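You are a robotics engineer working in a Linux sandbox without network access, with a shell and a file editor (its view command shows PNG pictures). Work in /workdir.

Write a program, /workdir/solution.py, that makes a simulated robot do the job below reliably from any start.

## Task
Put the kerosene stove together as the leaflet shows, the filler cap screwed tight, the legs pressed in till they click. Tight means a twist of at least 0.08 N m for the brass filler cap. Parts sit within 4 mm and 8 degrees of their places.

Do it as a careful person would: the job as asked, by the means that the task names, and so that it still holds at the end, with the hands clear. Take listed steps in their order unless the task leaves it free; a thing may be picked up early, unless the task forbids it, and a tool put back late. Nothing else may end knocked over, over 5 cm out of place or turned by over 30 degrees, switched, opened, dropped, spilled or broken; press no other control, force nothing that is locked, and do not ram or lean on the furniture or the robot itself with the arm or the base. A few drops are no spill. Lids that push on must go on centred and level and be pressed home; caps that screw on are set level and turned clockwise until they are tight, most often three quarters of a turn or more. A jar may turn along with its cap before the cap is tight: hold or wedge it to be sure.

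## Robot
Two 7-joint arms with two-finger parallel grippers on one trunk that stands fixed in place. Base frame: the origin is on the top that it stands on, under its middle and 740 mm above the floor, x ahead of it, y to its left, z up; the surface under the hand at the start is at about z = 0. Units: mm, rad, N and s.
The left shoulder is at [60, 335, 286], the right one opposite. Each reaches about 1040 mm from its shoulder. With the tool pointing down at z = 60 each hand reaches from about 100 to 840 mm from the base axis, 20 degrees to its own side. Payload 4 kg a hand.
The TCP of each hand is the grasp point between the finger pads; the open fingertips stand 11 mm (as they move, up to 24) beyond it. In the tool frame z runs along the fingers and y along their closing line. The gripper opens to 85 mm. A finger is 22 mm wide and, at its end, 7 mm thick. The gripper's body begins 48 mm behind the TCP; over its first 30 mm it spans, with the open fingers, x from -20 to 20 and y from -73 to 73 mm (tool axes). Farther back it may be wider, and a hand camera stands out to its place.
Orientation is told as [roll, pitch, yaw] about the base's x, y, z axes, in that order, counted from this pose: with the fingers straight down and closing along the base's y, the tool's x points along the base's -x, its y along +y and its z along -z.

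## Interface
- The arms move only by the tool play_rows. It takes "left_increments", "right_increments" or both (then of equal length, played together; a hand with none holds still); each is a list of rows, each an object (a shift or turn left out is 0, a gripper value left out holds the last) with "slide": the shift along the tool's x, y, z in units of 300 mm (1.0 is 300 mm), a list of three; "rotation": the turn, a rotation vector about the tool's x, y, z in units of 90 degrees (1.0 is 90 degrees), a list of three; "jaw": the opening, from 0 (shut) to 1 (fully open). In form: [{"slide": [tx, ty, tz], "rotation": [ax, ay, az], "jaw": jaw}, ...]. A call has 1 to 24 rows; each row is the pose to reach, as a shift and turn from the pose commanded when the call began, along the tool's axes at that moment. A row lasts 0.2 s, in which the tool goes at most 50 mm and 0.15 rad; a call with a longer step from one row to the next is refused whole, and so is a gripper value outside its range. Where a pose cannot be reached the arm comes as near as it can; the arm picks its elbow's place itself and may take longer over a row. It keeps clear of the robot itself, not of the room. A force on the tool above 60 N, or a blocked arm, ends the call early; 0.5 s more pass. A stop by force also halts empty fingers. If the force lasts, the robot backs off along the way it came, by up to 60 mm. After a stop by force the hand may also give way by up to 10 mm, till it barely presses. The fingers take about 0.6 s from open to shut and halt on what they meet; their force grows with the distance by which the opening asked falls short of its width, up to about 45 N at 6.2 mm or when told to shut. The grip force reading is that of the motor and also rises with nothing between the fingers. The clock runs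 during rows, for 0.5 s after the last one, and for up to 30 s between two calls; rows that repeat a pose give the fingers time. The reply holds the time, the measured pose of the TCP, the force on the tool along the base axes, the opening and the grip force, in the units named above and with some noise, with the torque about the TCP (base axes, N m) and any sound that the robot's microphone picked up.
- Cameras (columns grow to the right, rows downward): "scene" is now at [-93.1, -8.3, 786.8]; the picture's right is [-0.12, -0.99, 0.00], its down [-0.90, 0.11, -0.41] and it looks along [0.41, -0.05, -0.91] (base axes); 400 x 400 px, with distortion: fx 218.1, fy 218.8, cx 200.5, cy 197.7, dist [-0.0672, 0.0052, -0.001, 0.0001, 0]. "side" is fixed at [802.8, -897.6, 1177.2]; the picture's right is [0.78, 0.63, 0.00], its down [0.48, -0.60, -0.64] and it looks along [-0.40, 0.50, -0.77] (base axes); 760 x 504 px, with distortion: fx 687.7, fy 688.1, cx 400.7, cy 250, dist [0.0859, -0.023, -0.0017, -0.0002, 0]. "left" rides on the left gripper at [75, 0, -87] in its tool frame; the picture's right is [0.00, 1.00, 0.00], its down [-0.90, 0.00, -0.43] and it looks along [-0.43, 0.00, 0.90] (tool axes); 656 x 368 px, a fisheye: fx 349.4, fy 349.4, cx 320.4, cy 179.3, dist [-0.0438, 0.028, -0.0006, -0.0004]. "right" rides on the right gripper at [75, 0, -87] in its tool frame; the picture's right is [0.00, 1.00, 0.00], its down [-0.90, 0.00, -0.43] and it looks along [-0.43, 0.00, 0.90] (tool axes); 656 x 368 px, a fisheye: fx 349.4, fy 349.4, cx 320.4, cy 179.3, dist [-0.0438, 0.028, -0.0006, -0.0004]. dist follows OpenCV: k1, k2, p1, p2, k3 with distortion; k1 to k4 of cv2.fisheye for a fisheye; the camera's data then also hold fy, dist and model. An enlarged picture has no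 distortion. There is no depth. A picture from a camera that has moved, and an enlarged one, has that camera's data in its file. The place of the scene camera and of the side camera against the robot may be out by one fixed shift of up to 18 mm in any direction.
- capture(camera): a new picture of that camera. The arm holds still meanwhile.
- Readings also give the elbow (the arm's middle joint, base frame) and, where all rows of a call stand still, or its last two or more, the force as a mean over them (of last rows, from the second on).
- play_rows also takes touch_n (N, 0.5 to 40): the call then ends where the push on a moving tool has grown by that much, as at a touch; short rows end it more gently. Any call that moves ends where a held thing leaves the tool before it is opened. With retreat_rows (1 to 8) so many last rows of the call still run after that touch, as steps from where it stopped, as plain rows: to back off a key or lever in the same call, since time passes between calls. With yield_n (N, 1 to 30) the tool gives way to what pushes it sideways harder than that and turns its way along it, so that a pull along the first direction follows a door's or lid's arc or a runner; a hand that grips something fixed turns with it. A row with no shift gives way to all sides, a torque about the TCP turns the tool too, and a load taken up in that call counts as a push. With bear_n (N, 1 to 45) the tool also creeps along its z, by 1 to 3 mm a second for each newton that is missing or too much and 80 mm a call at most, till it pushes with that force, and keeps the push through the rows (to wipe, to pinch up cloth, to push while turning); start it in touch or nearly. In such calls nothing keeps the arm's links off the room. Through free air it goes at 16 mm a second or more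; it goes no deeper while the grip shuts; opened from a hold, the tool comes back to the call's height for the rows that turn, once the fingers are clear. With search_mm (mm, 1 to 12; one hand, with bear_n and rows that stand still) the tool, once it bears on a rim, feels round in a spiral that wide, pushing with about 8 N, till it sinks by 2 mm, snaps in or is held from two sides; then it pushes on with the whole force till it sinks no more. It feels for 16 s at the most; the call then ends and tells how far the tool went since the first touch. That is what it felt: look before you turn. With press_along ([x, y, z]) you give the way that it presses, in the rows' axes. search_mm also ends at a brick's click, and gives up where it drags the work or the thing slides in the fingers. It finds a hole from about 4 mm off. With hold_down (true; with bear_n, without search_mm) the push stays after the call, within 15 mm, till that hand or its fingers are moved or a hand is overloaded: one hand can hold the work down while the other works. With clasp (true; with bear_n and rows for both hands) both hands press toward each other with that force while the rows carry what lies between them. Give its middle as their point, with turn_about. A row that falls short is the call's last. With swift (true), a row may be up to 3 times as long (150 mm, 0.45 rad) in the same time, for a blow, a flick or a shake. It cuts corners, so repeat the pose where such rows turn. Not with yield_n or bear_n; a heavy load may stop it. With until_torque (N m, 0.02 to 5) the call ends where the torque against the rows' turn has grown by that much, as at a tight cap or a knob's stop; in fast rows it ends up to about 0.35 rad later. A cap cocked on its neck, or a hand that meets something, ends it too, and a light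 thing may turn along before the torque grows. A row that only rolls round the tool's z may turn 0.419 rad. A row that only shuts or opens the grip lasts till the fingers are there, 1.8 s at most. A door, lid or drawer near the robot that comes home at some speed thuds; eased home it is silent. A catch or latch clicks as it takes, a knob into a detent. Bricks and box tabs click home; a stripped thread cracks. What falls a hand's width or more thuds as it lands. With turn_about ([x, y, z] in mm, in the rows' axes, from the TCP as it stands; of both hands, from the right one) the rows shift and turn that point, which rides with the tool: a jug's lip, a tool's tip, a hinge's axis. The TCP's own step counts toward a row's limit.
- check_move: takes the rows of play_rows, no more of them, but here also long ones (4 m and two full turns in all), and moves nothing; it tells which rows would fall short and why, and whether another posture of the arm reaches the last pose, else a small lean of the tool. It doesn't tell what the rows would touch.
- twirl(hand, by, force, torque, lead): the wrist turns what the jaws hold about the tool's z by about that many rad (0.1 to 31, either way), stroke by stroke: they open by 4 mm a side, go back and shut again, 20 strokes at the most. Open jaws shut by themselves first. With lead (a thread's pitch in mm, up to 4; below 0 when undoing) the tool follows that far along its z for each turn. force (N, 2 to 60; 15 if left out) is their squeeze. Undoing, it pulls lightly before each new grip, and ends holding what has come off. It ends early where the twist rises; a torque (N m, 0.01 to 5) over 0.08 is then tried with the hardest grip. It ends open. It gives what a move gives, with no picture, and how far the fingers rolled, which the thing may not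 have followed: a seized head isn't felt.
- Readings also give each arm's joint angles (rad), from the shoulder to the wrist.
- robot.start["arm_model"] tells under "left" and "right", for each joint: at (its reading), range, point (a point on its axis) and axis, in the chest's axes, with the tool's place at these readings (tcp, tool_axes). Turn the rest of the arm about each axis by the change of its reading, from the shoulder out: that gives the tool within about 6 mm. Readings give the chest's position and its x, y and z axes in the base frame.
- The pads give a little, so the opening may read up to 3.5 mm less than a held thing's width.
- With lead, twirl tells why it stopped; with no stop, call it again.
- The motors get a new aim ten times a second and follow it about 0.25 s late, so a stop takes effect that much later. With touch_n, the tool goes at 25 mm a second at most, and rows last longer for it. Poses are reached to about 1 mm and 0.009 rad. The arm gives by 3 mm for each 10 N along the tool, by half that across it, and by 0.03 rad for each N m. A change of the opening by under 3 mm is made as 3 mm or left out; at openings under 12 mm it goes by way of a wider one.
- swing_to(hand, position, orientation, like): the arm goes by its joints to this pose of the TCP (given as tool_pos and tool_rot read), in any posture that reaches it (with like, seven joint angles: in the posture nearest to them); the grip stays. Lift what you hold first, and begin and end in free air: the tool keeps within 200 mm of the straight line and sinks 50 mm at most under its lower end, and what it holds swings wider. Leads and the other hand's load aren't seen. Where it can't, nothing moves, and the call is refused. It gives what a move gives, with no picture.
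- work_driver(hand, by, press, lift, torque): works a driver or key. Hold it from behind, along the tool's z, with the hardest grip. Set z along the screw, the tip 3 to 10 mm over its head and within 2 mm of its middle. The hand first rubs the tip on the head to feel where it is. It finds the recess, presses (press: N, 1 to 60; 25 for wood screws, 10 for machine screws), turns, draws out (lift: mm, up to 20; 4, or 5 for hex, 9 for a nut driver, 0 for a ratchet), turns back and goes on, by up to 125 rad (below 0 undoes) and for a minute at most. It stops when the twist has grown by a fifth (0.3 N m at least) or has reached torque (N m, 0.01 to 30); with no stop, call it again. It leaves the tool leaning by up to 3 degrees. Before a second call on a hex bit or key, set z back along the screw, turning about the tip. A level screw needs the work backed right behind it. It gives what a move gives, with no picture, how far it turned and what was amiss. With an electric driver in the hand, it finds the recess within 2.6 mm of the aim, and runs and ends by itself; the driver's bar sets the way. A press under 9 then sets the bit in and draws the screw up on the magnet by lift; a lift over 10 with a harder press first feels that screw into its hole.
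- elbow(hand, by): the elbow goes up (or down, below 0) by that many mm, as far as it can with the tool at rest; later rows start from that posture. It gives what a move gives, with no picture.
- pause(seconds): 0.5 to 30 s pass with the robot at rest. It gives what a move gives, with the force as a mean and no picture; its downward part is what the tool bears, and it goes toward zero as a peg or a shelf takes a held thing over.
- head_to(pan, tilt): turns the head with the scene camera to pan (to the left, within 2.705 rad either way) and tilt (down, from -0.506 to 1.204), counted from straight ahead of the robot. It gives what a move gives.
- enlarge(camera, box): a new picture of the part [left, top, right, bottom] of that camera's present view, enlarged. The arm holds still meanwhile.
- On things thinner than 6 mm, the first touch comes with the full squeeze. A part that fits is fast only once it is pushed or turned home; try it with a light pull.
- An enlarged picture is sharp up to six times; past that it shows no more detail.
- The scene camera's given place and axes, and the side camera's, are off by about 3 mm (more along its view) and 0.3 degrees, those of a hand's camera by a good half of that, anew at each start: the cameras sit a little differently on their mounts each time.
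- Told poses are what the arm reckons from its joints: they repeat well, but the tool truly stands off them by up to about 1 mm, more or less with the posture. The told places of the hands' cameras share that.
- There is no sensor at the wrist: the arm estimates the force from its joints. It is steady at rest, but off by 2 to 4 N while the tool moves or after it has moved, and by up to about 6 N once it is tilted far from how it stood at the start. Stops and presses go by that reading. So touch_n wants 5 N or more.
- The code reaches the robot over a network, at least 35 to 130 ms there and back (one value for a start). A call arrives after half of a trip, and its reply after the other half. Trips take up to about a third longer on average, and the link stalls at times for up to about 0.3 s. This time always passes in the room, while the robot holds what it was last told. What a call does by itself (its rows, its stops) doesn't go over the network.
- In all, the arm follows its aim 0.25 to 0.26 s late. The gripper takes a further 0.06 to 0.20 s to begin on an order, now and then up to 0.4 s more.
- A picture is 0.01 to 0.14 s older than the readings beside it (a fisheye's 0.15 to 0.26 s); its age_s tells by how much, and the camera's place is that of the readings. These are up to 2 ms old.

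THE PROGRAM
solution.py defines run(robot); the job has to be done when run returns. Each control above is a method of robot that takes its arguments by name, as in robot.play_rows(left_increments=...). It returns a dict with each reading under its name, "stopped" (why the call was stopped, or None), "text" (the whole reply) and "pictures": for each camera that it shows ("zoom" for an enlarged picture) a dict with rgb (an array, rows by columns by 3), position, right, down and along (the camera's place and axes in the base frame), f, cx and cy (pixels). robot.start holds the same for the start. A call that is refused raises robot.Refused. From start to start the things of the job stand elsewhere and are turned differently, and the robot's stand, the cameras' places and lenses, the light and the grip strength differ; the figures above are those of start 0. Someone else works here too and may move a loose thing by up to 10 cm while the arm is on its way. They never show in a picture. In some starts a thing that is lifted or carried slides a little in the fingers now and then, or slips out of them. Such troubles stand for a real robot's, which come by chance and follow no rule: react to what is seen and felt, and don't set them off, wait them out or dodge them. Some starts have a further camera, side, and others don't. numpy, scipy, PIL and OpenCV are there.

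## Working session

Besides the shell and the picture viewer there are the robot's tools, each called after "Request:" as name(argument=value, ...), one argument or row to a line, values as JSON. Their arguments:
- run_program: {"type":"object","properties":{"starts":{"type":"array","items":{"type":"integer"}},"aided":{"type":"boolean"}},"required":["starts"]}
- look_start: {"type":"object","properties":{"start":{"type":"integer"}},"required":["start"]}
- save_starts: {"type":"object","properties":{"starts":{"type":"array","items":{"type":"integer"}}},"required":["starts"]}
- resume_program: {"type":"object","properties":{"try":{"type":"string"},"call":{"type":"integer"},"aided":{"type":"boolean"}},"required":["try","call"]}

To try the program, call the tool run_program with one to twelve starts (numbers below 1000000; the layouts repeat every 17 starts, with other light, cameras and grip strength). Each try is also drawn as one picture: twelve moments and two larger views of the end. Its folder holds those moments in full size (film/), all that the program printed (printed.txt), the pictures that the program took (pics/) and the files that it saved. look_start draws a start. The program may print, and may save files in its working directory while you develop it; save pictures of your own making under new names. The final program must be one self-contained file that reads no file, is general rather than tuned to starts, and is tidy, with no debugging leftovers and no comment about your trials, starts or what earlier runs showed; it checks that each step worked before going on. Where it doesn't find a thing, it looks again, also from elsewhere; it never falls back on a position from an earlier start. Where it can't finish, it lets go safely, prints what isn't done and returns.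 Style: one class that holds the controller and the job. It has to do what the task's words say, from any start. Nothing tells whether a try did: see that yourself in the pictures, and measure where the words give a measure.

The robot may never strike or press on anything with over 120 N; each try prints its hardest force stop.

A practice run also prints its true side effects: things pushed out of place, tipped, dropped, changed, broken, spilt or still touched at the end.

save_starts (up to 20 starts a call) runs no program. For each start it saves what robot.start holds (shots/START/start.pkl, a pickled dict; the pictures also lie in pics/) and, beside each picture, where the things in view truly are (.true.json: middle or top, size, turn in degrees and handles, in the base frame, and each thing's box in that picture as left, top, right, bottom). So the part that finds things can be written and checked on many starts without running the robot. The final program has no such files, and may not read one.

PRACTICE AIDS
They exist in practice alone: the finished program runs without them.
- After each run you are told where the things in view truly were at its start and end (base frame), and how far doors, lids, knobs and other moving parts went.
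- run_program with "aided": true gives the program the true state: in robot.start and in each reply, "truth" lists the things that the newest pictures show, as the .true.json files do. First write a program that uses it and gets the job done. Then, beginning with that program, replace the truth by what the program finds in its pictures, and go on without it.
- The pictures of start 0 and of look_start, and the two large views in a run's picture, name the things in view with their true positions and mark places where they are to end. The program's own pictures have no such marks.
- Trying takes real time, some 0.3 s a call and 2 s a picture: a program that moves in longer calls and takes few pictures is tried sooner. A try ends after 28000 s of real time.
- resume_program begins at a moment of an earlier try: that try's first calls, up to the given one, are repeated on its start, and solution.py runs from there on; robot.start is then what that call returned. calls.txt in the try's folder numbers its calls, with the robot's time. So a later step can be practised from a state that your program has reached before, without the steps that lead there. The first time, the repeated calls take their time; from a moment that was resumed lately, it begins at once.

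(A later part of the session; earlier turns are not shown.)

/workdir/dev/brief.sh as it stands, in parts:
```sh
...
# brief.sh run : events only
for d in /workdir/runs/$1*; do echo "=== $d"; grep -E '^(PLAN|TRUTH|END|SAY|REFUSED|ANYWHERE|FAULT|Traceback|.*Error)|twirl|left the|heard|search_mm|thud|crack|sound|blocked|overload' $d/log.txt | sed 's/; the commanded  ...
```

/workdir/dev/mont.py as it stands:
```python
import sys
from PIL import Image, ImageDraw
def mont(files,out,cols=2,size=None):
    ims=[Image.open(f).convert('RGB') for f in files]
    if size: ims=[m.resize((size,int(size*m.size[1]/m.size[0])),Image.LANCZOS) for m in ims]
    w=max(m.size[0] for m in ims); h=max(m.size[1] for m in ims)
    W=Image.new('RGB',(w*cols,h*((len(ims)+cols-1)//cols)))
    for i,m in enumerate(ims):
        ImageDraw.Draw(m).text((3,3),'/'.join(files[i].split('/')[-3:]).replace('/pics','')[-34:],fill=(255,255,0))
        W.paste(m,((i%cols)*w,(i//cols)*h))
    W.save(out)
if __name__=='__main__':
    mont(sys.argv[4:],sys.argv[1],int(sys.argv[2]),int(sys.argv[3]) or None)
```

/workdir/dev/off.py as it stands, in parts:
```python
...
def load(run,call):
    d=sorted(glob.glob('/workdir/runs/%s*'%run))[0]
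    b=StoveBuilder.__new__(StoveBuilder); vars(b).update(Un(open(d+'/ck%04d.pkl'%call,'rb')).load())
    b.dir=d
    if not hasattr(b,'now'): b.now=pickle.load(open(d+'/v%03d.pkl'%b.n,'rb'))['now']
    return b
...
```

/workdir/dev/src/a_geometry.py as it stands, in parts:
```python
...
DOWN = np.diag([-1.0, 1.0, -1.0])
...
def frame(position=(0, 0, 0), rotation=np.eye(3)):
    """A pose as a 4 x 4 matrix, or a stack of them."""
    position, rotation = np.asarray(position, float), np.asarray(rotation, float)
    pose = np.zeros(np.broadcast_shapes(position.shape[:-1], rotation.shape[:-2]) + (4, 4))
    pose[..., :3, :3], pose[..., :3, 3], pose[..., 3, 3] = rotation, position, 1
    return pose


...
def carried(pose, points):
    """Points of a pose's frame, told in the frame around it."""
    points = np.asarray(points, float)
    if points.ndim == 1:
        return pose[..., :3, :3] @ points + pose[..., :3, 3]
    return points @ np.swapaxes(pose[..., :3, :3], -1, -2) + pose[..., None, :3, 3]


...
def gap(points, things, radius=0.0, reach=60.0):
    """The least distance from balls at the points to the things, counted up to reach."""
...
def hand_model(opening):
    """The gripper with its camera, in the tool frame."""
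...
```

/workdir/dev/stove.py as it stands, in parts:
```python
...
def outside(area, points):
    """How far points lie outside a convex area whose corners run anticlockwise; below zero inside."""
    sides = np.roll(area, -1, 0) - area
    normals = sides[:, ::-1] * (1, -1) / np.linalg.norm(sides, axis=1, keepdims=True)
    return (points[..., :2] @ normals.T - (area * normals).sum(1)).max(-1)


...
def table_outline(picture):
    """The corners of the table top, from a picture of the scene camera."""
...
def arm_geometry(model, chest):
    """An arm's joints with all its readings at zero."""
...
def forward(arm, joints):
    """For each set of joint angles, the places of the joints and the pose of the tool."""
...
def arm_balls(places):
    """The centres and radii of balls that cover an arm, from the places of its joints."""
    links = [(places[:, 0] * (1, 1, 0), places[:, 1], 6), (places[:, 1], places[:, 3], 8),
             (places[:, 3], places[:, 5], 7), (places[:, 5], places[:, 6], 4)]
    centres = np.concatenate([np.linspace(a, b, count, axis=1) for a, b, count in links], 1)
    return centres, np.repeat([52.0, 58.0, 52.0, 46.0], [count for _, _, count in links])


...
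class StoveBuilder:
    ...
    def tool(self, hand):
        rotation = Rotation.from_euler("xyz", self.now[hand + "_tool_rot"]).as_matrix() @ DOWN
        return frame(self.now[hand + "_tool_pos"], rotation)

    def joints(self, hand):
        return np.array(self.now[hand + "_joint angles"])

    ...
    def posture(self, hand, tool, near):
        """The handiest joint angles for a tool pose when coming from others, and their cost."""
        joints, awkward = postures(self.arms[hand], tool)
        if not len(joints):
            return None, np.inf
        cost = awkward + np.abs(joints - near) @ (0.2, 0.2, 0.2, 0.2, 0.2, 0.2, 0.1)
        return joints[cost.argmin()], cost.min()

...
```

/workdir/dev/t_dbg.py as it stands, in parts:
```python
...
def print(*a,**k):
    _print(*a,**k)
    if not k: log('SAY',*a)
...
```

View /tmp/m.jpg

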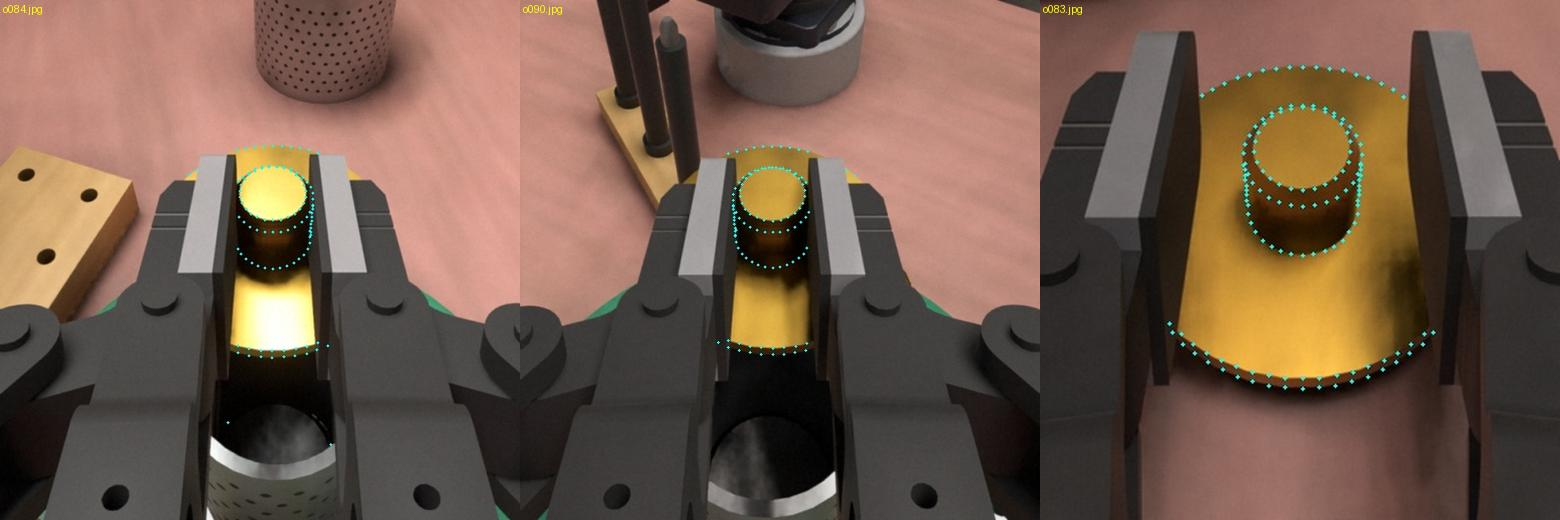

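```bash
cd /workdir/runs; grep -H '^PLAN' 02[0-2]*/log.txt | grep -v "'tilts', 0, 0" | sed 's/np.float64//; s/log.txt://' | cut -c1-150; sed -n 1,60p 022_start3/log.txt | grep -v search | cut -c1-330 | tail -22
```

```text
020_start1/PLAN leg [ 139.14 -269.5    74.  ] 1 ('left', (3.8), 8, 'tilts', 15, 15) 0.3s
020_start1/PLAN leg [ 164.72 -306.52   74.  ] 1 ('left', (7.6), 9, 'tilts', 30, 30) 1.0s
020_start1/PLAN leg [ 136.14 -272.12   71.18] 1 ('left', (3.4), 8, 'tilts', 15, 15) 0.3s
020_start1/PLAN leg [ 133.85 -273.13   71.18] 1 ('left', (4.1), 8, 'tilts', 15, 15) 0.3s
020_start1/PLAN leg [ 129.71 -308.61   68.97] 1 ('left', (10.3), 40, 'tilts', 13, 45) 1.4s
020_start1/PLAN leg [ 187.29 -345.09   74.  ] 1 ('left', (3.1), 6, 'tilts', 15, 15) 0.3s
020_start1/PLAN leg [ 187.29 -345.09   74.  ] 1 ('left', (3.1), 6, 'tilts', 15, 15) 0.3s
020_start1/PLAN leg [ 187.29 -345.09   74.  ] 1 ('left', (3.1), 6, 'tilts', 15, 15) 0.3s
020_start1/PLAN leg [ 187.29 -345.09   74.  ] 1 ('left', (3.1), 6, 'tilts', 15, 15) 0.3s
020_start1/PLAN leg [ 187.29 -345.09   74.  ] 1 ('left', (3.1), 6, 'tilts', 15, 15) 0.3s
020_start1/PLAN leg [ 187.29 -345.09   74.  ] 1 ('left', (3.1), 6, 'tilts', 15, 15) 0.3s
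020_start1/PLAN leg [ 187.29 -345.09   74.  ] 1 ('left', (3.1), 6, 'tilts', 15, 15) 0.3s
020_start1/PLAN leg [ 187.29 -345.09   74.  ] 1 ('left', (3.1), 6, 'tilts', 15, 15) 0.3s
020_start10/PLAN cap [52.04 87.38  9.  ] 1 ('right', (4.2), 8, 'tilts', 15, 15) 0.4s
020_start10/PLAN leg [ 204.87 -351.55   74.  ] 1 ('left', (3.5), 8, 'tilts', 15, 15) 0.5s
020_start10/PLAN leg [ 219.69 -394.04   74.  ] 1 ('left', (2.9), 6, 'tilts', 15, 15) 0.2s
020_start10/PLAN leg [ 234.51 -436.53   74.  ] 1 ('right', (5.5), 8, 'tilts', 15, 15) 0.7s
020_start10/PLAN rest [  32.06 -419.11   15.  ] 1 ('right', (14.1), 112, 'tilts', 30, 30) 0.3s
020_start5/PLAN cap [113.9  390.25   9.  ] 1 ('left', (11.4), 4, 'tilts', 45, 45) 0.5s
020_start5/PLAN wick [292.83 326.86  33.  ] 2 ('right', (12.4), 6, 'tilts', 15, 15) 4.7s
020_start5/PLAN wick [240.14 347.44  33.  ] 2 ('right', (12.5), 6, 'tilts', 15, 15) 4.4s
020_start5/PLAN wick [276.77 363.5   33.  ] 2 ('right', (12.7), 6, 'tilts', 15, 15) 4.1s
020_start6/PLAN cap [135.49 521.98   9.  ] 1 ('left', (5.1), 8, 'tilts', 15, 15) 0.2s
022_start1/PLAN cap [ 41.54 220.69   9.  ] 1 ('right', (4.9), 8, 'tilts', 15, 15) 0.3s
022_start1/PLAN leg [ 140.01 -268.64   74.  ] 1 ('left', (5.5), 8, 'tilts', 15, 15) 0.8s
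022_start1/PLAN leg [ 165.42 -305.78   74.  ] 1 ('left', (4.5), 8, 'tilts', 15, 15) 0.3s
022_start1/PLAN leg [ 190.82 -342.92   74.  ] 1 ('left', (3.1), 8, 'tilts', 15, 15) 0.4s
022_start1/PLAN rest [ 134.09 -474.49   15.  ] 1 ('right', (9.0), 68, 'tilts', 30, 30) 0.2s
022_start3/PLAN rest [851.6  -85.41  15.  ] 1 ('right', (8.6), 9, 'tilts', 30, 30) 0.1s
022_start3/PLAN rest [ 902.75 -262.84   15.  ] 1 ('right', (11.7), 111, 'tilts', 30, 30) 0.1s
022_start6/PLAN cap [135.54 521.77   9.  ] 1 ('left', (5.3), 8, 'tilts', 15, 15) 0.8s
022_start6/PLAN wick [117.04 257.62  33.  ] 2 ('right', (14.7), 8, 'tilts', 15, 15) 2.7s
022_start6/PLAN wick [139.88 290.45  33.  ] 2 ('right', (14.9), 8, 'tilts', 15, 15) 2.2s
022_start6/PLAN wick [140.12 292.95  32.74] 2 ('right', (16.5), 9, 'tilts', 30, 30) 2.8s
022_start6/PLAN wick [162.72 323.29  33.  ] 2 ('right', (13.6), 8, 'tilts', 15, 15) 2.7s
022_start6/PLAN spreader [ 38.26 433.57  12.5 ] 1 ('left', (18.2), 2, 'tilts', 70, 70) 0.9s
022_start6/PLAN spreader [ 41.28 433.59  11.13] 1 ('left', (18.3), 2, 'tilts', 70, 70) 0.7s
022_start6/PLAN spreader [ 40.53 435.9   11.38] 1 ('left', (18.9), 2, 'tilts', 70, 70) 0.7s
022_start6/PLAN spreader [ 50.38 465.47  12.5 ] 1 ('left', (19.1), 2, 'tilts', 70, 70) 0.7s
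022_start6/PLAN spreader [ 51.19 465.69  11.41] 1 ('left', (20.8), 2, 'tilts', 70, 70) 0.8s
022_start6/PLAN spreader [ 48.86 465.93  11.59] 1 ('left', (21.2), 2, 'tilts', 70, 70) 0.9s
022_start6/PLAN spreader [ 50.31 468.35  11.5 ] 1 ('left', (21.5), 2, 'tilts', 70, 70) 0.8s
022_start6/PLAN spreader [ 53.22 471.91  10.61] 1 ('left', (21.9), 2, 'tilts', 70, 70) 0.9s
022_start8/PLAN cap [181.15 399.62   9.  ] 1 ('right', (4.8), 8, 'tilts', 15, 15) 0.3s
022_start8/PLAN wick [142.43 262.55  33.  ] 2 ('right', (13.5), 8, 'tilts', 15, 15) 3.2s
022_start8/PLAN wick [103.96 251.61  33.  ] 2 ('right', (16.7), 9, 'tilts', 30, 30) 2.9s
  view 4 left zoom 2.9
  view 5 left zoom 4.1
  view 6 left zoom 5.5
  view 7 left zoom 5.6
  view 8 left zoom 3.1
  view 9 left zoom 5.4
  view 10 left zoom 3.8
  view 11 left zoom 3.7
  view 12 left zoom 3.6
  view 13 left zoom 3.7
  view 14 left zoom 3.6
  #21 26.9 swing l [756.3, -139.3, 337.1] [-0.005, 0.695, 2.611] F [1.1, -0.4, 0.3] w 85.1  [0.613, 0.897, 0.002, 0.588, 0.066, 0.963, -0.101] 
  view 15 left zoom 1.0
  view 16 left zoom 4.9
  view 17 left zoom 6.2
  view 18 left zoom 5.8
  #27 35.1 swing l [416.4, 10.5, 453.7] [-0.138, 0.379, 1.839] F [0.4, 0.8, -1.7] w 85.1  [0.649, 0.117, -0.009, 1.342, -0.113, 1.297, 0.627] 
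  #28 37.4 swing l [152.8, 154.1, 411.7] [-0.033, 0.309, 1.29] F [0.3, -0.6, -0.6] w 85.1  [0.74, -0.431, 0.047, 1.881, -0.25, 1.534, 1.141] the left upper arm leant on something, up to 29 N | stops so far: 1 | stopped (left hand): the arm was blocked (upper arm on something outside); the commanded pose is now the measured one
SAY the left hand was stopped: stopped (left hand): the arm was blocked (upper arm on something outside); the commanded pose is now the measured one
  #29 40.7 swing r [5.9, -236.9, 369.8] [0.0, 0.349, 1.051] F [-0.2, -0.1, -0.8] w 85.1  [2.073, -0.344, 0.311, 1.972, -0.133, 1.758, 2.391] the left upper arm leant on something, up to 8 N | stops so far: 1
  view 19 right zoom 1.0
  #32 45.8 swing l [156.2, 263.1, 370.2] [0.002, 0.347, 1.051] F [-1.5, 0.6, -1.0] w 85.1  [0.302, -0.428, 0.244, 2.016, -0.215, 1.689, 1.995] the left upper arm leant on something, up to 15 N | stops so far: 1
```

```bash
cd /workdir/shots/3; ls pics; python3 /workdir/dev/mont.py /tmp/m.jpg 2 760 pics/*scene.png $(ls pics/*side.png 2>/dev/null); ls /workdir/runs/022_start3/film
```

```text
000_left.json
000_left.png
000_left.true.json
000_right.json
000_right.png
000_right.true.json
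000_scene.json
000_scene.png
000_scene.true.json
000_side.json
000_side.png
000_side.true.json
00_0s.png
01_41s.png
02_81s.png
03_136s.png
04_194s.png
05_277s.png
06_388s.png
07_533s.png
08_731s.png
09_860s.png
10_1019s.png
11_1161s.png
```

View /tmp/m.jpg

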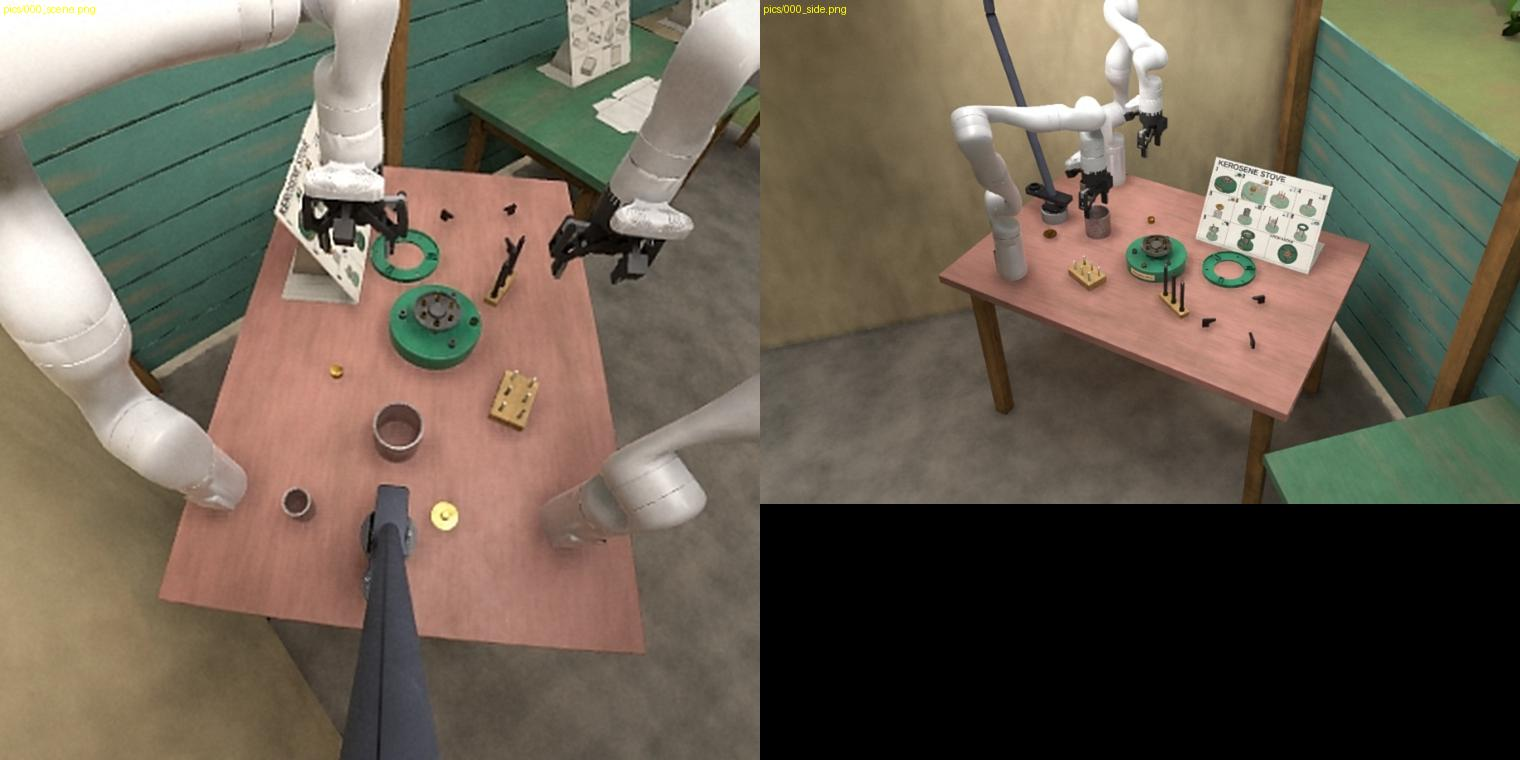

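```bash
cd /workdir/dev; cat > /tmp/w.py <<'E'
from off import *
for s in range(17):
    st=pickle.load(open('/workdir/shots/%d/start.pkl'%s,'rb'))
    t=table_outline(st['pictures']['scene'])
    print(s,t.round().tolist(),'shoulders outside',outside(t,np.array([(60,335,0),(60,-335,0.)])).round(), 'side' in st['pictures'])
st=pickle.load(open('/workdir/shots/3/start.pkl','rb'))
def floor(pic,px,z=-740):
    lens=np.array([[pic["f"],0,pic["cx"]],[0,pic.get("fy",pic["f"]),pic["cy"]],[0,0,1]])
    sl=cv2.undistortPoints(np.array(px,float)[:,None],lens,pic.get("dist"))[:,0]
    r=sl@np.stack([pic["right"],pic["down"]])+pic["along"]
    return pic['position']+r*(z-pic['position'][2])/r[:,2:]
k=400/760
print(floor(st['pictures']['scene'],np.array([(271,622),(305,692),(338,757)])*k))
print(floor(st['pictures']['side'],np.array([(2,349),(100,338),(210,325)])))
print('green wall',floor(st['pictures']['scene'],np.array([(160,385),(230,327),(490,180),(530,160)])*k))
print(floor(st['pictures']['side'],np.array([(590,330),(640,410)])))
arm=arm_geometry(st['arm_model']['left'],st['chest position'])
for q in ([0.74,-0.431,0.047,1.881,-0.25,1.534,1.141],[0.302, -0.428, 0.244, 2.016, -0.215, 1.689, 1.995]): print(forward(arm,q)[0][0][3])
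E
python3 /tmp/w.py 2>&1 || (cp /tmp/w.py w.py; python3 w.py)
```

```text
Traceback (most recent call last):
  File "/tmp/w.py", line 1, in <module>
    from off import *
ModuleNotFoundError: No module named 'off'
0 [[-111.0, -663.0], [746.0, -666.0], [750.0, 573.0], [-107.0, 575.0]] shoulders outside [-168. -170.] True
1 [[-112.0, -748.0], [765.0, -755.0], [775.0, 503.0], [-103.0, 509.0]] shoulders outside [-164. -169.] True
2 [[-102.0, 655.0], [-97.0, -594.0], [765.0, -590.0], [760.0, 658.0]] shoulders outside [-160. -158.] True
3 [[-161.0, -460.0], [1100.0, -466.0], [1104.0, 408.0], [-157.0, 413.0]] shoulders outside [ -78. -126.] True
4 [[-118.0, -523.0], [757.0, -526.0], [761.0, 734.0], [-113.0, 737.0]] shoulders outside [-175. -177.] True
5 [[-97.0, -522.0], [763.0, -524.0], [765.0, 725.0], [-95.0, 726.0]] shoulders outside [-155. -157.] True
6 [[-148.0, 758.0], [-139.0, -492.0], [730.0, -486.0], [721.0, 764.0]] shoulders outside [-205. -155.] True
7 [[-113.0, -666.0], [747.0, -668.0], [750.0, 583.0], [-110.0, 585.0]] shoulders outside [-171. -172.] True
8 [[-98.0, 657.0], [-97.0, -608.0], [780.0, -608.0], [780.0, 658.0]] shoulders outside [-158. -158.] True
9 [[-114.0, -600.0], [755.0, -601.0], [756.0, 651.0], [-113.0, 653.0]] shoulders outside [-173. -174.] True
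10 [[-98.0, -820.0], [771.0, -823.0], [777.0, 430.0], [-93.0, 434.0]] shoulders outside [ -98. -156.] True
11 [[-77.0, -624.0], [800.0, -626.0], [803.0, 628.0], [-74.0, 629.0]] shoulders outside [-135. -136.] True
12 [[-113.0, 666.0], [-104.0, -595.0], [771.0, -589.0], [762.0, 671.0]] shoulders outside [-171. -166.] True
13 [[-85.0, -560.0], [782.0, -564.0], [788.0, 688.0], [-79.0, 692.0]] shoulders outside [-140. -144.] True
14 [[-114.0, 646.0], [-109.0, -604.0], [751.0, -601.0], [746.0, 649.0]] shoulders outside [-173. -170.] True
15 [[-110.0, 662.0], [-107.0, -591.0], [758.0, -589.0], [755.0, 663.0]] shoulders outside [-169. -168.] True
16 [[-64.0, 612.0], [-61.0, -631.0], [798.0, -629.0], [795.0, 615.0]] shoulders outside [-123. -122.] True
[[-236.13  362.75 -740.  ]
 [-418.96  214.57 -740.  ]
 [-575.32   87.13 -740.  ]]
[[-1224.3   -589.27  -740.  ]
 [ -905.    -347.31  -740.  ]
 [ -527.64   -55.15  -740.  ]]
green wall [[ 585.63 1052.24 -740.  ]
 [ 916.69  826.11 -740.  ]
 [2135.93 -427.43 -740.  ]
 [2376.75 -692.69 -740.  ]]
[[1036.13  742.27 -740.  ]
 [1339.09  386.41 -740.  ]]
[-66.03 452.25 668.21]
[-103.8   386.74  669.25]
```

```bash
cd /workdir/runs; sed -n 353,375p 022_start6/log.txt | cut -c1-330; echo; grep -n -B22 -A3 'no free way' 022_start3/log.txt | cut -c1-220
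```

```text
CHECKPOINT 278 step 5 wick try 1 clock 436.6
PLAN wick [139.88 290.45  33.  ] 2 ('right', np.float64(14.9), 8, 'tilts', 15, 15) 2.2s
  #279 440.3 play_ r [229.6, 117.8, 149.9] [0.0, -0.257, -3.14] F [-0.9, -0.7, -0.1] w 16.3   
  #280 442.9 swing r [164.8, 281.2, 153.6] [-0.001, -0.262, 2.798] F [0.2, -1.2, 0.8] w 16.3  [1.276, 0.85, 0.016, 1.08, -0.291, 1.213, -1.508] 
  view 68 right zoom 2.9
  fit wick [68] s=0.68 at [140.32 292.92   4.03] moved [0.44 2.47 0.03] [0. 0. 0.]
  #283 445.3 play_ r [149.6, 290.3, 94.0] [-0.001, -0.262, 2.798] F [0.1, 0.1, 0.6] w 16.3   
  view 69 right zoom 2.1
  fit wick [68, 69] s=0.61 at [140.12 292.95   3.74] moved [-0.2   0.03 -0.3 ] [0. 0. 0.]
  #286 448.3 play_ r [144.1, 291.9, 72.0] [-0.001, -0.262, 2.798] F [-0.2, -1.2, 0.4] w 16.3 {'touch_n': 9}  
  #287 449.7 play_ r [144.2, 292.0, 72.2] [-0.001, -0.262, 2.798] F [-0.8, -1.3, 0.8] w 7.9   
  #288 452.0 play_ r [144.6, 291.7, 118.1] [-0.001, -0.262, 2.798] F [0.0, -0.2, 0.4] w 7.9 {'touch_n': 20}  
  #289 453.2 play_ r [145.1, 291.7, 171.4] [-0.001, -0.262, 2.798] F [-0.1, -0.2, 0.4] w 7.9   right hand out of reach, approached as far as the arm can: row 3 (row 3: the arm would meet the other arm; short by 18.0 mm and 0.0 rad)
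  #290 454.0 play_ r [145.0, 291.8, 171.2] [-0.001, -0.262, 2.798] F [-0.2, -0.2, 0.4] w 7.9   right hand out of reach, approached as far as the arm can: row 1 (row 1: the arm would meet the other arm; short by 22.0 mm and 0.0 rad)
  #291 454.8 play_ r [145.0, 291.8, 171.3] [-0.001, -0.262, 2.798] F [-0.1, -0.2, 0.4] w 7.9   right hand out of reach, approached as far as the arm can: row 1 (row 1: the arm would meet the other arm; short by 22.0 mm and 0.0 rad)
  #292 455.5 play_ r [145.0, 291.8, 171.3] [-0.001, -0.262, 2.798] F [-0.3, -0.1, 0.5] w 7.9   right hand out of reach, approached as far as the arm can: row 1 (row 1: the arm would meet the other arm; short by 22.0 mm and 0.0 rad)
SAY the right hand fell short
  #293 460.9 play_ r [144.6, 292.0, 72.1] [-0.001, -0.263, 2.798] F [0.5, 0.0, 3.0] w 7.9 {'touch_n': 7}  
  #294 462.0 play_ r [144.8, 291.6, 70.6] [-0.001, -0.263, 2.798] F [0.0, 0.3, 1.3] w 16.3   
  #295 463.4 play_ r [144.4, 291.1, 104.1] [-0.001, -0.262, 2.798] F [-0.8, -0.1, -0.4] w 16.3   
  #296 464.5 play_ r [144.4, 291.2, 103.8] [-0.001, -0.262, 2.798] F [-0.7, -0.2, -0.4] w 21.6   
  #297 467.5 play_ r [144.4, 291.2, 163.9] [-0.003, -0.262, 2.798] F [-0.7, 0.5, 0.5] w 21.6 {'touch_n': 15}  
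CHECKPOINT 297 step 5 wick try 2 clock 467.5

443-  #355 580.5 play_ l [48.3, -102.9, 57.1] [-0.003, -0.002, 1.576] F [1.0, 1.1, -0.4] w 27.7   stops so far: 1
444-  view 75 left zoom 2.0
445-  fit spreader [74, 75] s=0.58 at [  48.17 -102.51   -0.09] moved [-0.01  0.04  0.18] [0. 0. 0.]
446-  #358 583.8 play_ l [48.2, -103.0, 35.9] [-0.003, 0.0, 1.574] F [0.2, -0.5, -0.7] w 27.7 {'touch_n': 9}  stops so far: 1
447-  #359 585.0 play_ l [48.2, -102.8, 35.7] [-0.003, 0.0, 1.574] F [0.3, -0.4, -0.6] w 15.7   stops so far: 1
448-  #360 587.5 play_ l [48.0, -102.9, 80.4] [-0.003, 0.0, 1.574] F [0.9, 0.2, -0.7] w 15.7 {'touch_n': 20}  stops so far: 1
449-  #361 588.8 play_ l [47.8, -102.6, 152.5] [-0.003, 0.0, 1.574] F [1.6, 0.0, -0.4] w 0.0   stops so far: 1 | stopped in row 4 (left hand): the held thing left the tool; the commanded pose is now the measured one
450-SAY the spreader slipped out of the left hand
451-  #362 590.1 play_ l [47.8, -102.7, 152.4] [-0.003, 0.0, 1.574] F [1.5, 0.6, 0.2] w 5.9   stops so far: 1
452-  #363 593.1 play_ l [47.7, -102.4, 212.6] [-0.003, 0.0, 1.574] F [0.7, 0.2, 0.5] w 5.9 {'touch_n': 15}  stops so far: 1
453-CHECKPOINT 363 step 8 spreader try 2 clock 593.1
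454-  #364 596.6 swing l [312.6, 76.7, 313.2] [0.002, 0.002, 2.36] F [1.0, 0.0, -0.6] w 5.9  [0.791, 0.127, 0.012, 1.703, -0.003, 1.311, 0.003] stops so far: 1
455-  #365 599.3 swing l [320.0, 335.3, 391.0] [0.0, -0.002, -3.14] F [0.8, 0.2, 0.0] w 5.9  [-0.007, -0.129, 0.014, 1.707, 0.003, 1.564, 0.019] stops so far: 1
456-  #366 602.1 swing r [268.1, -225.4, 375.5] [-0.068, 0.162, -1.18] F [-0.4, -3.0, -0.6] w 62.7  [0.26, -0.138, 0.002, 1.78, -0.152, 1.59, 1.712] stops so far: 1
457-  #367 604.8 swing r [72.7, -115.3, 369.9] [0.003, 0.349, 0.0] F [0.5, -1.0, -0.7] w 62.7  [1.03, -0.161, -0.024, 1.859, -0.307, 1.614, 2.101] stops so far: 1
458-  view 76 right zoom 1.0
459-search spreader  [(0.28, 0.67, 1.0, [48.0, -106.0, 12.0]), (0.28, 0.68, 1.0, [48.0, -106.0, 12.0]), (0.21, 0.31, 1.0, [51.0, -106.0, 15.0])]
460-  view 77 right zoom 6.1
461-search spreader ZOOM [(0.56, 0.85, 1.0, [49.0, -106.0, 12.0]), (0.56, 0.85, 1.0, [49.0, -106.0, 12.0]), (0.56, 0.85, 1.0, [49.0, -106.0, 12.0])]
462-  #371 611.6 swing r [268.2, -226.1, 375.6] [0.007, 0.176, -0.784] F [-1.4, -0.7, -0.7] w 62.7  [0.267, -0.143, 0.012, 1.784, -0.154, 1.585, 2.108] stops so far: 1
463-  #372 614.2 swing r [285.1, -465.9, 390.5] [0.003, 0.0, -1.571] F [-0.3, -0.6, -1.9] w 62.7  [-0.468, -0.127, 0.07, 1.709, 0.007, 1.557, 2.108] stops so far: 1
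464-  #373 616.2 swing r [285.4, -465.5, 390.4] [0.003, 0.0, -1.569] F [-0.3, -0.6, -1.9] w 62.7  [-0.466, -0.127, 0.068, 1.709, 0.007, 1.557, 2.107] stops so far: 1
465:SAY the left hand has no free way
466-CHECKPOINT 373 step 8 spreader try 3 clock 616.2
467-  #374 619.9 swing r [267.6, -225.6, 375.6] [0.002, 0.176, -0.784] F [0.5, -1.5, -1.3] w 62.7  [0.29, -0.141, 0.026, 1.784, -0.148, 1.588, 2.098] stops so far: 1
468-  #375 622.5 swing r [72.7, -116.0, 370.0] [0.0, 0.347, 0.002] F [-0.8, -0.1, -0.8] w 62.7  [1.033, -0.161, -0.024, 1.861, -0.304, 1.616, 2.1] stops so far: 1
```

```bash
cd /workdir/dev; cat > w.py <<'E'
from off import *
b=load('022_start6',297)
print(b.joints('left'), b.tool('left')[:3,3], forward(b.arms['left'],b.joints('left'))[0][0].round())
body=b.body('left')
for z in (72,118,150,171,193,230):
    T=frame((145,291.8,z),Rotation.from_euler('xyz',[0,-0.262,2.798]).as_matrix()@DOWN)
    j,_=b.posture('right',T,b.joints('right'))
    pts=carried(T,hand_model(8).skin); balls,r=arm_balls(forward(b.arms['right'],j)[0])
    print(z,[round(gap(pts,[t]),1) for t in body],[round(gap(pts[::5],[t]),1) for t in body],[round(gap(balls[:,6:],[t],r[6:]),1) for t in body])
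E
python3 w.py
```

```text
[-1.75  0.07  0.09  1.51 -0.    1.56 -0.52] [-28.  664.  391.4] [[ 60. 330. 158.]
 [ 55. 329. 286.]
 [ 46. 343. 496.]
 [ 49. 359. 705.]
 [  0. 562. 702.]
 [-28. 664. 701.]
 [-28. 664. 534.]
 [-28. 664. 392.]]
72 [np.float64(11.9), np.float64(51.1), 60.0, 60.0, 60.0] [np.float64(13.5), np.float64(51.3), 60.0, 60.0, 60.0] [np.float64(36.2), np.float64(46.4), 60.0, 60.0, 60.0]
118 [np.float64(12.7), np.float64(21.7), 60.0, 60.0, 60.0] [np.float64(14.1), np.float64(22.9), 60.0, 60.0, 60.0] [np.float64(37.0), np.float64(33.2), 60.0, 60.0, 60.0]
150 [np.float64(13.2), np.float64(12.0), 60.0, 60.0, 60.0] [np.float64(14.6), np.float64(12.9), 60.0, 60.0, 60.0] [np.float64(37.5), np.float64(32.9), 60.0, 60.0, 60.0]
171 [np.float64(13.6), np.float64(9.8), 60.0, 60.0, 60.0] [np.float64(14.9), np.float64(11.0), 60.0, 60.0, 60.0] [np.float64(37.8), np.float64(33.8), 60.0, 60.0, 60.0]
193 [np.float64(13.9), np.float64(11.0), 60.0, 60.0, 60.0] [np.float64(15.2), np.float64(11.0), 60.0, 60.0, 60.0] [np.float64(38.5), np.float64(34.6), 60.0, 60.0, 60.0]
230 [np.float64(14.5), np.float64(11.0), 60.0, 60.0, 60.0] [np.float64(15.7), np.float64(12.5), 60.0, 60.0, 60.0] [np.float64(47.9), np.float64(36.1), 60.0, 60.0, 60.0]
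```

```bash
cd /workdir/runs; awk '/CHECKPOINT.*step 10 leg try 1/{f=1} f{print; n++} /CHECKPOINT.*step 11/{exit}' 022_start1/log.txt | grep -v -E 'view|swing' | cut -c1-330 | sed 's/; the commanded pose now.*got//' | tail -24; grep -h -A3 'search_mm' 022_start[18]/log.txt | sed 's/.press_along[^]]*\]//; s/; the commanded pose now.*got//' | cut -c1-330
```

```text
  #422 697.8 play_ l [371.0, -112.2, 177.4] [0.006, -0.26, -2.892] F [0.0, 0.5, -0.7] w 12.7   
  #423 698.6 play_ l [371.3, -111.0, 176.0] [0.006, -0.26, -2.89] F [-0.4, 0.1, -0.7] w 12.7   
  #424 699.3 play_ l [370.7, -111.9, 176.9] [0.006, -0.26, -2.892] F [-0.2, 0.2, -1.2] w 12.7   
  #425 702.3 play_ l [370.3, -111.8, 165.3] [0.006, -0.26, -2.892] F [0.2, -0.4, 0.2] w 12.7 {'touch_n': 7}  
  #426 703.3 play_ l [370.6, -112.1, 162.9] [0.006, -0.26, -2.892] F [0.0, -0.3, 3.1] w 12.7 {'touch_n': 7}  
  #427 704.5 play_ l [370.6, -112.2, 161.1] [0.006, -0.26, -2.892] F [0.5, -0.3, -0.6] w 21.6   
  #428 706.7 play_ l [370.3, -112.4, 232.2] [0.007, -0.258, -2.892] F [-0.6, 0.9, -0.4] w 21.6   
RELEASED leg [ 366.75 -113.71   53.48] [   0.22   -0.35 -165.88]
  fit None [87] s=0.69 at [ 292.18 -111.75   88.48] moved [0.23 0.11 0.15] [-0.  0. -0.]
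  fit leg [87] s=0.61 at [ 366.79 -113.75   52.77] moved [-0.16 -0.49  0.9 ] [ 0.07 -0.02 -0.  ]
TRUTH [('stove leg', [366.0, -114.0, 121.0], -121.0, 0)] mine [ 366.74 -113.8   119.86]
  #432 709.8 play_ l [370.8, -112.0, 231.8] [0.005, -0.26, -2.89] F [-0.6, 0.7, -0.3] w 18.3   
  fit leg [88] s=0.61 at [ 366.97 -113.91   52.15] moved [ 0.2  -0.08  0.29] [0. 0. 0.]
  #436 713.9 play_ l [366.5, -113.9, 221.2] [-0.002, 0.002, 3.121] F [0.0, -0.6, -0.4] w 18.3   
  fit leg [88, 89] s=0.58 at [ 367.39 -113.89   53.91] moved [0.43 0.02 1.76] [0. 0. 0.]
  #439 716.1 play_ l [367.6, -114.3, 222.2] [-0.002, 0.003, 3.121] F [-0.5, -0.2, -1.4] w 18.3   
  #440 717.7 play_ l [367.5, -114.5, 206.0] [-0.002, 0.002, 3.121] F [0.5, 0.0, 0.6] w 18.3 {'touch_n': 9}  
  #441 719.2 play_ l [367.4, -114.4, 206.1] [-0.002, 0.002, 3.121] F [0.4, 0.2, 0.5] w 7.6   
  #442 721.7 play_ l [369.6, -117.8, 205.4] [0.014, 0.012, 3.121] F [0.4, 0.7, 20.6] w 7.6 {'bear_n': 20, 'press_along': [-0.0019999986666669337, 0.0019999946666709335, 0.9999960000053334]}  
  #443 724.3 play_ l [367.7, -114.1, 199.8] [0.004, 0.007, 3.121] F [-5.1, 8.6, 31.1] w 7.6 {'bear_n': 32, 'press_along': [-0.011999712002073597, -0.01399853471617174, 0.9998300095204525]}  heard: snap
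  #444 726.9 play_ l [367.6, -113.9, 199.8] [-0.002, 0.003, 3.121] F [0.5, 0.0, 2.0] w 7.6 {'bear_n': 2, 'press_along': [-0.006999942833473392, -0.003999891334003365, 0.999967500306707]}  
  #445 728.1 play_ l [367.6, -114.0, 198.5] [-0.002, 0.003, 3.121] F [0.2, -0.5, -0.7] w 19.2   
  #446 729.4 play_ l [367.3, -113.6, 229.0] [0.0, 0.003, 3.121] F [0.6, 0.4, -1.9] w 19.2   
CHECKPOINT 446 step 11 leg try 1 clock 729.4
  #112 220.8 play_ r [209.7, -111.4, 85.5] [-0.004, -0.276, -2.885] F [-1.7, -1.0, 1.5] w 26.7 {'bear_n': 9, , 'search_mm': 3.5}  the right tool went since the first touch: [-1.4, 0.6, -0.2] | stopped in row 10 (right hand): it sank and bears again, or is held from two sides; the commanded pose is now the measured one
  #113 223.4 play_ r [209.7, -111.3, 85.5] [0.0, -0.276, -2.886] F [-0.9, -1.3, 2.3] w 26.7 {'bear_n': 2, }  
  #114 224.6 play_ r [211.0, -112.0, 85.3] [-0.007, -0.27, -2.885] F [-0.8, -1.7, 2.8] w 38.8   
  #115 225.8 play_ r [210.6, -111.9, 114.8] [-0.008, -0.269, -2.885] F [0.3, -2.3, -0.3] w 38.8   
--
  #542 881.0 play_ l [254.5, -48.8, 200.4] [-0.014, -0.005, 0.538] F [4.3, -4.8, -4.0] w 39.6 {'bear_n': 9, , 'search_mm': 3.5}  the left tool went since the first touch: [-1.0, 3.0, 0.2] | stopped in row 10 (left hand): it sank and bears again, or is held from two sides; the commanded pose is now the measured one
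  #543 883.5 play_ l [255.1, -49.5, 199.6] [-0.03, -0.005, 0.538] F [3.9, -5.0, 0.7] w 39.6 {'bear_n': 2, }  
  #544 884.5 play_ l [255.1, -49.5, 199.5] [-0.031, -0.006, 0.539] F [3.1, -3.0, 6.7] w 39.6 {'touch_n': 7}  
  #545 885.5 play_ l [255.0, -49.5, 199.4] [-0.038, -0.005, 0.539] F [2.1, -0.9, 14.0] w 39.6 {'touch_n': 10}  
--
  #603 974.5 play_ r [224.4, -114.7, 218.8] [-0.026, 0.0, -3.121] F [1.4, -0.6, 4.3] w 8.8 {'bear_n': 9, , 'search_mm': 3.5}  the right tool went since the first touch: [-1.4, -1.5, -8.8] | stopped in row 10 (right hand): it sank and bears again, or is held from two sides; the commanded pose is now the measured one
  #604 977.1 play_ r [224.4, -114.7, 218.8] [-0.026, 0.0, -3.121] F [1.0, -2.1, 1.2] w 8.8 {'bear_n': 2, }  
  #605 978.5 play_ r [224.5, -114.7, 218.8] [-0.026, 0.0, -3.121] F [1.1, -2.2, 1.1] w 19.2   
  #606 979.9 play_ r [224.5, -114.2, 254.3] [-0.026, 0.0, -3.121] F [0.4, 0.8, 0.1] w 19.2   
--
  #632 1021.3 play_ r [328.3, -169.0, 219.8] [0.0, 0.0, -1.023] F [2.2, -0.9, 3.6] w 8.8 {'bear_n': 9, , 'search_mm': 3.5}  the right tool went since the first touch: [0.6, 0.4, -8.9] | stopped in row 10 (right hand): it sank and bears again, or is held from two sides; the commanded pose is now the measured one
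  #633 1023.9 play_ r [328.1, -169.1, 220.7] [0.001, 0.0, -1.023] F [0.9, -2.3, 0.6] w 8.8 {'bear_n': 2, }  
  #634 1025.2 play_ r [328.1, -169.1, 220.6] [0.001, 0.0, -1.023] F [1.0, -2.4, 1.0] w 19.2   
  #635 1026.6 play_ r [328.7, -169.6, 255.6] [0.001, 0.0, -1.023] F [-0.7, -2.6, 0.9] w 19.2   
--
  #572 921.7 play_ l [326.4, 87.8, 219.7] [-0.003, -0.007, 1.044] F [-0.4, -2.2, 1.6] w 8.8 {'bear_n': 9, , 'search_mm': 3.5}  the left tool went since the first touch: [-0.1, 0.1, -9.0] | stopped in row 10 (left hand): it sank and bears again, or is held from two sides; the commanded pose is now the measured one
  #573 924.3 play_ l [326.3, 87.8, 219.7] [-0.002, -0.007, 1.044] F [-0.3, -1.9, 1.5] w 8.8 {'bear_n': 2, }  
  #574 925.5 play_ l [326.4, 87.7, 218.7] [-0.002, -0.007, 1.044] F [-0.5, -2.3, 0.2] w 19.2   
  #575 927.0 play_ l [326.4, 87.3, 254.7] [-0.003, -0.007, 1.044] F [-1.9, -1.9, 0.8] w 19.2   
--
  #602 971.4 play_ r [223.5, 25.3, 219.0] [0.005, -0.002, 0.012] F [0.3, -0.5, 1.0] w 8.8 {'bear_n': 9, , 'search_mm': 3.5}  the right tool went since the first touch: [-0.9, -2.2, -9.0] | stopped in row 10 (right hand): it sank and bears again, or is held from two sides; the commanded pose is now the measured one
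  #603 974.0 play_ r [223.5, 25.4, 219.0] [0.005, -0.002, 0.012] F [0.1, -0.6, 2.4] w 8.8 {'bear_n': 2, }  
  #604 975.2 play_ r [223.6, 25.4, 217.9] [0.005, -0.002, 0.012] F [0.1, -0.2, 0.2] w 19.2   
  #605 976.6 play_ r [223.2, 25.1, 255.6] [0.005, -0.002, 0.012] F [0.1, 1.3, -0.3] w 19.2   
```

```bash
cd /workdir/runs; for r in 022_start1 022_start8 020_start5; do awk '/CHECKPOINT.*step 13 ring try 1/{f=1} f{print; n++} /CHECKPOINT.*step 14/{exit}' $r/log.txt | grep -v -E 'view|swing' | sed 's/.press_along[^]]*\]//; s/; the commanded pose now.*got//; s/stopped in row.*changed by as much.*/TOUCH/'| cut -c1-200 | tail -19; echo; done
```

```text
  #534 860.9 play_ l [341.6, -285.8, 69.0] [0.0, 0.0, 0.527] F [0.1, 0.3, -4.5] w 39.6 {'touch_n': 20}  
  #535 862.4 play_ l [341.8, -285.8, 158.2] [0.0, 0.0, 0.527] F [0.3, 0.1, -2.7] w 39.6   
  #537 866.8 pause l [288.2, -33.4, 251.5] [0.002, 0.0, 0.517] F [1.7, -1.3, -2.7] w 39.6   
  fit ring [104] s=0.58 at [323.63 -94.86 227.22] moved [ 0.35  0.67 -0.32] [-0.22  0.14  0.  ]
  fit None [104] s=0.62 at [ 308.33 -113.94  120.15] moved [-2.45  0.27 -0.95] [-0.    0.    1.12]
  #539 868.4 play_ l [253.6, -52.5, 251.8] [0.0, -0.007, 0.529] F [1.3, 0.2, -3.1] w 39.6   
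  #540 869.4 play_ l [254.3, -52.2, 213.4] [0.0, -0.007, 0.529] F [-0.1, 1.3, -1.9] w 39.6   
  #541 872.2 play_ l [255.4, -51.7, 207.3] [0.002, -0.009, 0.523] F [3.8, 1.1, -4.0] w 39.6 {'touch_n': 7}  TOUCH
  #542 881.0 play_ l [254.5, -48.8, 200.4] [-0.014, -0.005, 0.538] F [4.3, -4.8, -4.0] w 39.6 {'bear_n': 9, , 'search_mm': 3.5}  the left tool went since the first touch: [-1.0, 3.0, 0.2] | stopped in
  #543 883.5 play_ l [255.1, -49.5, 199.6] [-0.03, -0.005, 0.538] F [3.9, -5.0, 0.7] w 39.6 {'bear_n': 2, }  
  #544 884.5 play_ l [255.1, -49.5, 199.5] [-0.031, -0.006, 0.539] F [3.1, -3.0, 6.7] w 39.6 {'touch_n': 7}  
  #545 885.5 play_ l [255.0, -49.5, 199.4] [-0.038, -0.005, 0.539] F [2.1, -0.9, 14.0] w 39.6 {'touch_n': 10}  
  #546 887.1 play_ l [255.1, -49.7, 199.5] [-0.035, -0.003, 0.541] F [0.4, 0.1, -0.9] w 53.2   
  #547 888.5 play_ l [253.9, -47.2, 227.5] [-0.023, -0.005, 0.541] F [0.9, -0.2, -0.7] w 53.2   
RELEASED ring [ 292.34 -110.9   177.98] [ -2.42   1.37 120.32]
  fit None [105] s=0.55 at [ 293.75 -111.46   94.75] moved [ 3.45  1.86 -0.12] [ 0.    0.   -0.11]
  fit ring [105] s=0.52 at [ 289.51 -112.8   176.08] moved [-0.76  0.48  0.25] [-0.38  0.13  0.  ]
TRUTH [('stove top ring', [292.0, -111.0, 184.0], -88.0, 0)] mine [ 289.52 -112.74  183.33]
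CHECKPOINT 550 step 14 rest try 1 clock 889.6

  #527 842.1 pause l [288.4, 108.4, 236.6] [0.0, -0.002, 0.518] F [-0.1, 0.6, -2.6] w 39.6   
  fit ring [103] s=0.50 at [324.53  47.42 213.13] moved [0.51 0.9  0.09] [-0.19  0.05 -0.  ]
  fit ring [103] s=0.49 at [324.51  47.4  213.14] moved [0.5  0.88 3.1 ] [-0.14  0.04 -0.  ]
  fit ring [103] s=0.33 at [324.33  46.93 212.66] moved [ 0.32  0.42 11.62] [0.11 0.78 0.  ]
  fit ring [103] s=0.19 at [323.12  44.51 201.12] moved [-0.89 -2.01 12.08] [-3.3   5.61 -0.01]
  fit ring [103] s=0.49 at [324.52  47.41 213.14] moved [0.5  0.89 3.11] [-0.14  0.04 -0.  ]
  fit None [103] s=0.49 at [311.79  27.21 119.26] moved [ 0.15  0.3  -2.2 ] [ 0.   -0.   -0.45]
  #529 845.0 play_ l [257.9, 89.6, 236.5] [0.0, -0.003, 0.516] F [-1.8, -0.5, -1.6] w 39.6   
  #530 845.9 play_ l [258.4, 90.4, 212.3] [0.0, -0.002, 0.518] F [0.9, -1.4, -1.7] w 39.6   
  #531 848.7 play_ l [258.3, 89.7, 200.7] [0.0, -0.002, 0.516] F [-0.9, -2.3, -0.4] w 39.6 {'touch_n': 7}  
  #532 850.0 play_ l [258.2, 89.8, 199.4] [0.0, -0.002, 0.516] F [-1.4, -1.6, -1.2] w 39.6 {'touch_n': 7}  TOUCH
  #533 851.0 play_ l [258.4, 89.8, 199.3] [0.0, 0.0, 0.516] F [-2.5, 0.7, 6.2] w 39.6 {'touch_n': 10}  
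  #534 852.6 play_ l [258.3, 89.7, 199.4] [0.0, -0.002, 0.516] F [-0.1, 0.3, 1.2] w 53.2   
  #535 854.0 play_ l [258.6, 90.2, 228.5] [-0.002, -0.002, 0.516] F [-1.2, 1.2, 1.6] w 53.2   
RELEASED ring [294.37  28.72 175.83] [ -0.12   0.11 119.7 ]
  fit None [104] s=0.50 at [293.74  28.22  94.85] moved [-0.62 -1.01 -0.17] [-0.    0.    0.39]
  fit ring [104] s=0.57 at [294.75  29.48 175.9 ] moved [0.51 0.33 0.04] [-0.24  0.05 -0.  ]
TRUTH [('stove top ring', [293.0, 28.0, 184.0], -90.0, 0)] mine [294.74  29.51 183.36]
CHECKPOINT 538 step 14 rest try 1 clock 855.1

  #541 866.6 play_ l [340.9, -74.5, 22.5] [0.0, 0.002, 0.525] F [-1.3, 0.2, -1.2] w 39.5   
  #542 869.0 play_ l [340.3, -74.8, 68.1] [0.0, -0.002, 0.526] F [-1.5, -0.6, -4.0] w 39.5 {'touch_n': 20}  
  #543 870.9 play_ l [340.3, -73.6, 217.5] [0.002, -0.002, 0.526] F [-0.7, -0.2, -2.8] w 39.5   
  #545 879.0 pause l [223.6, 54.9, 237.0] [0.004, 0.0, 2.618] F [0.3, 0.8, -4.5] w 39.5   
  fit ring [106] s=0.59 at [258.13 116.79 212.69] moved [-1.01  0.07 -0.27] [ 0.    0.05 -0.  ]
  fit None [106] s=0.49 at [280.31  84.82 119.76] moved [-1.14  0.47  0.46] [-0.    0.   -0.63]
  #547 880.7 play_ l [254.3, 37.7, 237.6] [0.004, 0.003, 2.625] F [-0.9, -0.3, -4.8] w 39.5   
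  #548 881.5 play_ l [252.7, 37.3, 235.9] [-0.005, 0.004, 2.609] F [-1.0, -0.1, -5.3] w 39.5   
  #549 882.3 play_ l [253.5, 38.5, 216.2] [-0.005, 0.004, 2.611] F [-1.7, 0.9, -3.9] w 39.5   
  #550 883.1 play_ l [253.4, 38.0, 215.8] [-0.005, 0.004, 2.609] F [-2.0, 0.9, -4.3] w 39.5   
  #551 886.1 play_ l [253.9, 37.5, 205.5] [-0.009, 0.005, 2.609] F [-1.1, 0.0, -3.8] w 39.5 {'touch_n': 7}  
  #552 887.3 play_ l [253.7, 37.7, 199.1] [-0.007, 0.003, 2.609] F [-0.7, -0.5, -3.0] w 39.5 {'touch_n': 7}  
  #553 888.7 play_ l [253.7, 37.7, 199.1] [-0.007, 0.003, 2.609] F [-1.4, -0.5, -0.8] w 53.2   
  #554 890.1 play_ l [253.4, 37.9, 232.0] [-0.007, 0.003, 2.609] F [-0.4, -1.3, -3.0] w 53.2   
RELEASED ring [288.98  99.47 175.56] [   0.4     0.22 -120.46]
  fit None [107] s=0.48 at [289.02  99.55  93.19] moved [ 0.61 -0.06 -0.81] [-0.   -0.    0.27]
  fit ring [107] s=0.55 at [288.69  99.28 175.35] moved [ 0.23 -0.32 -1.21] [-0.02  0.39 -0.  ]
TRUTH [('stove top ring', [290.0, 98.0, 184.0], 29.0, 0)] mine [288.74  99.28 184.06]
CHECKPOINT 557 step 14 rest try 1 clock 891.2
```

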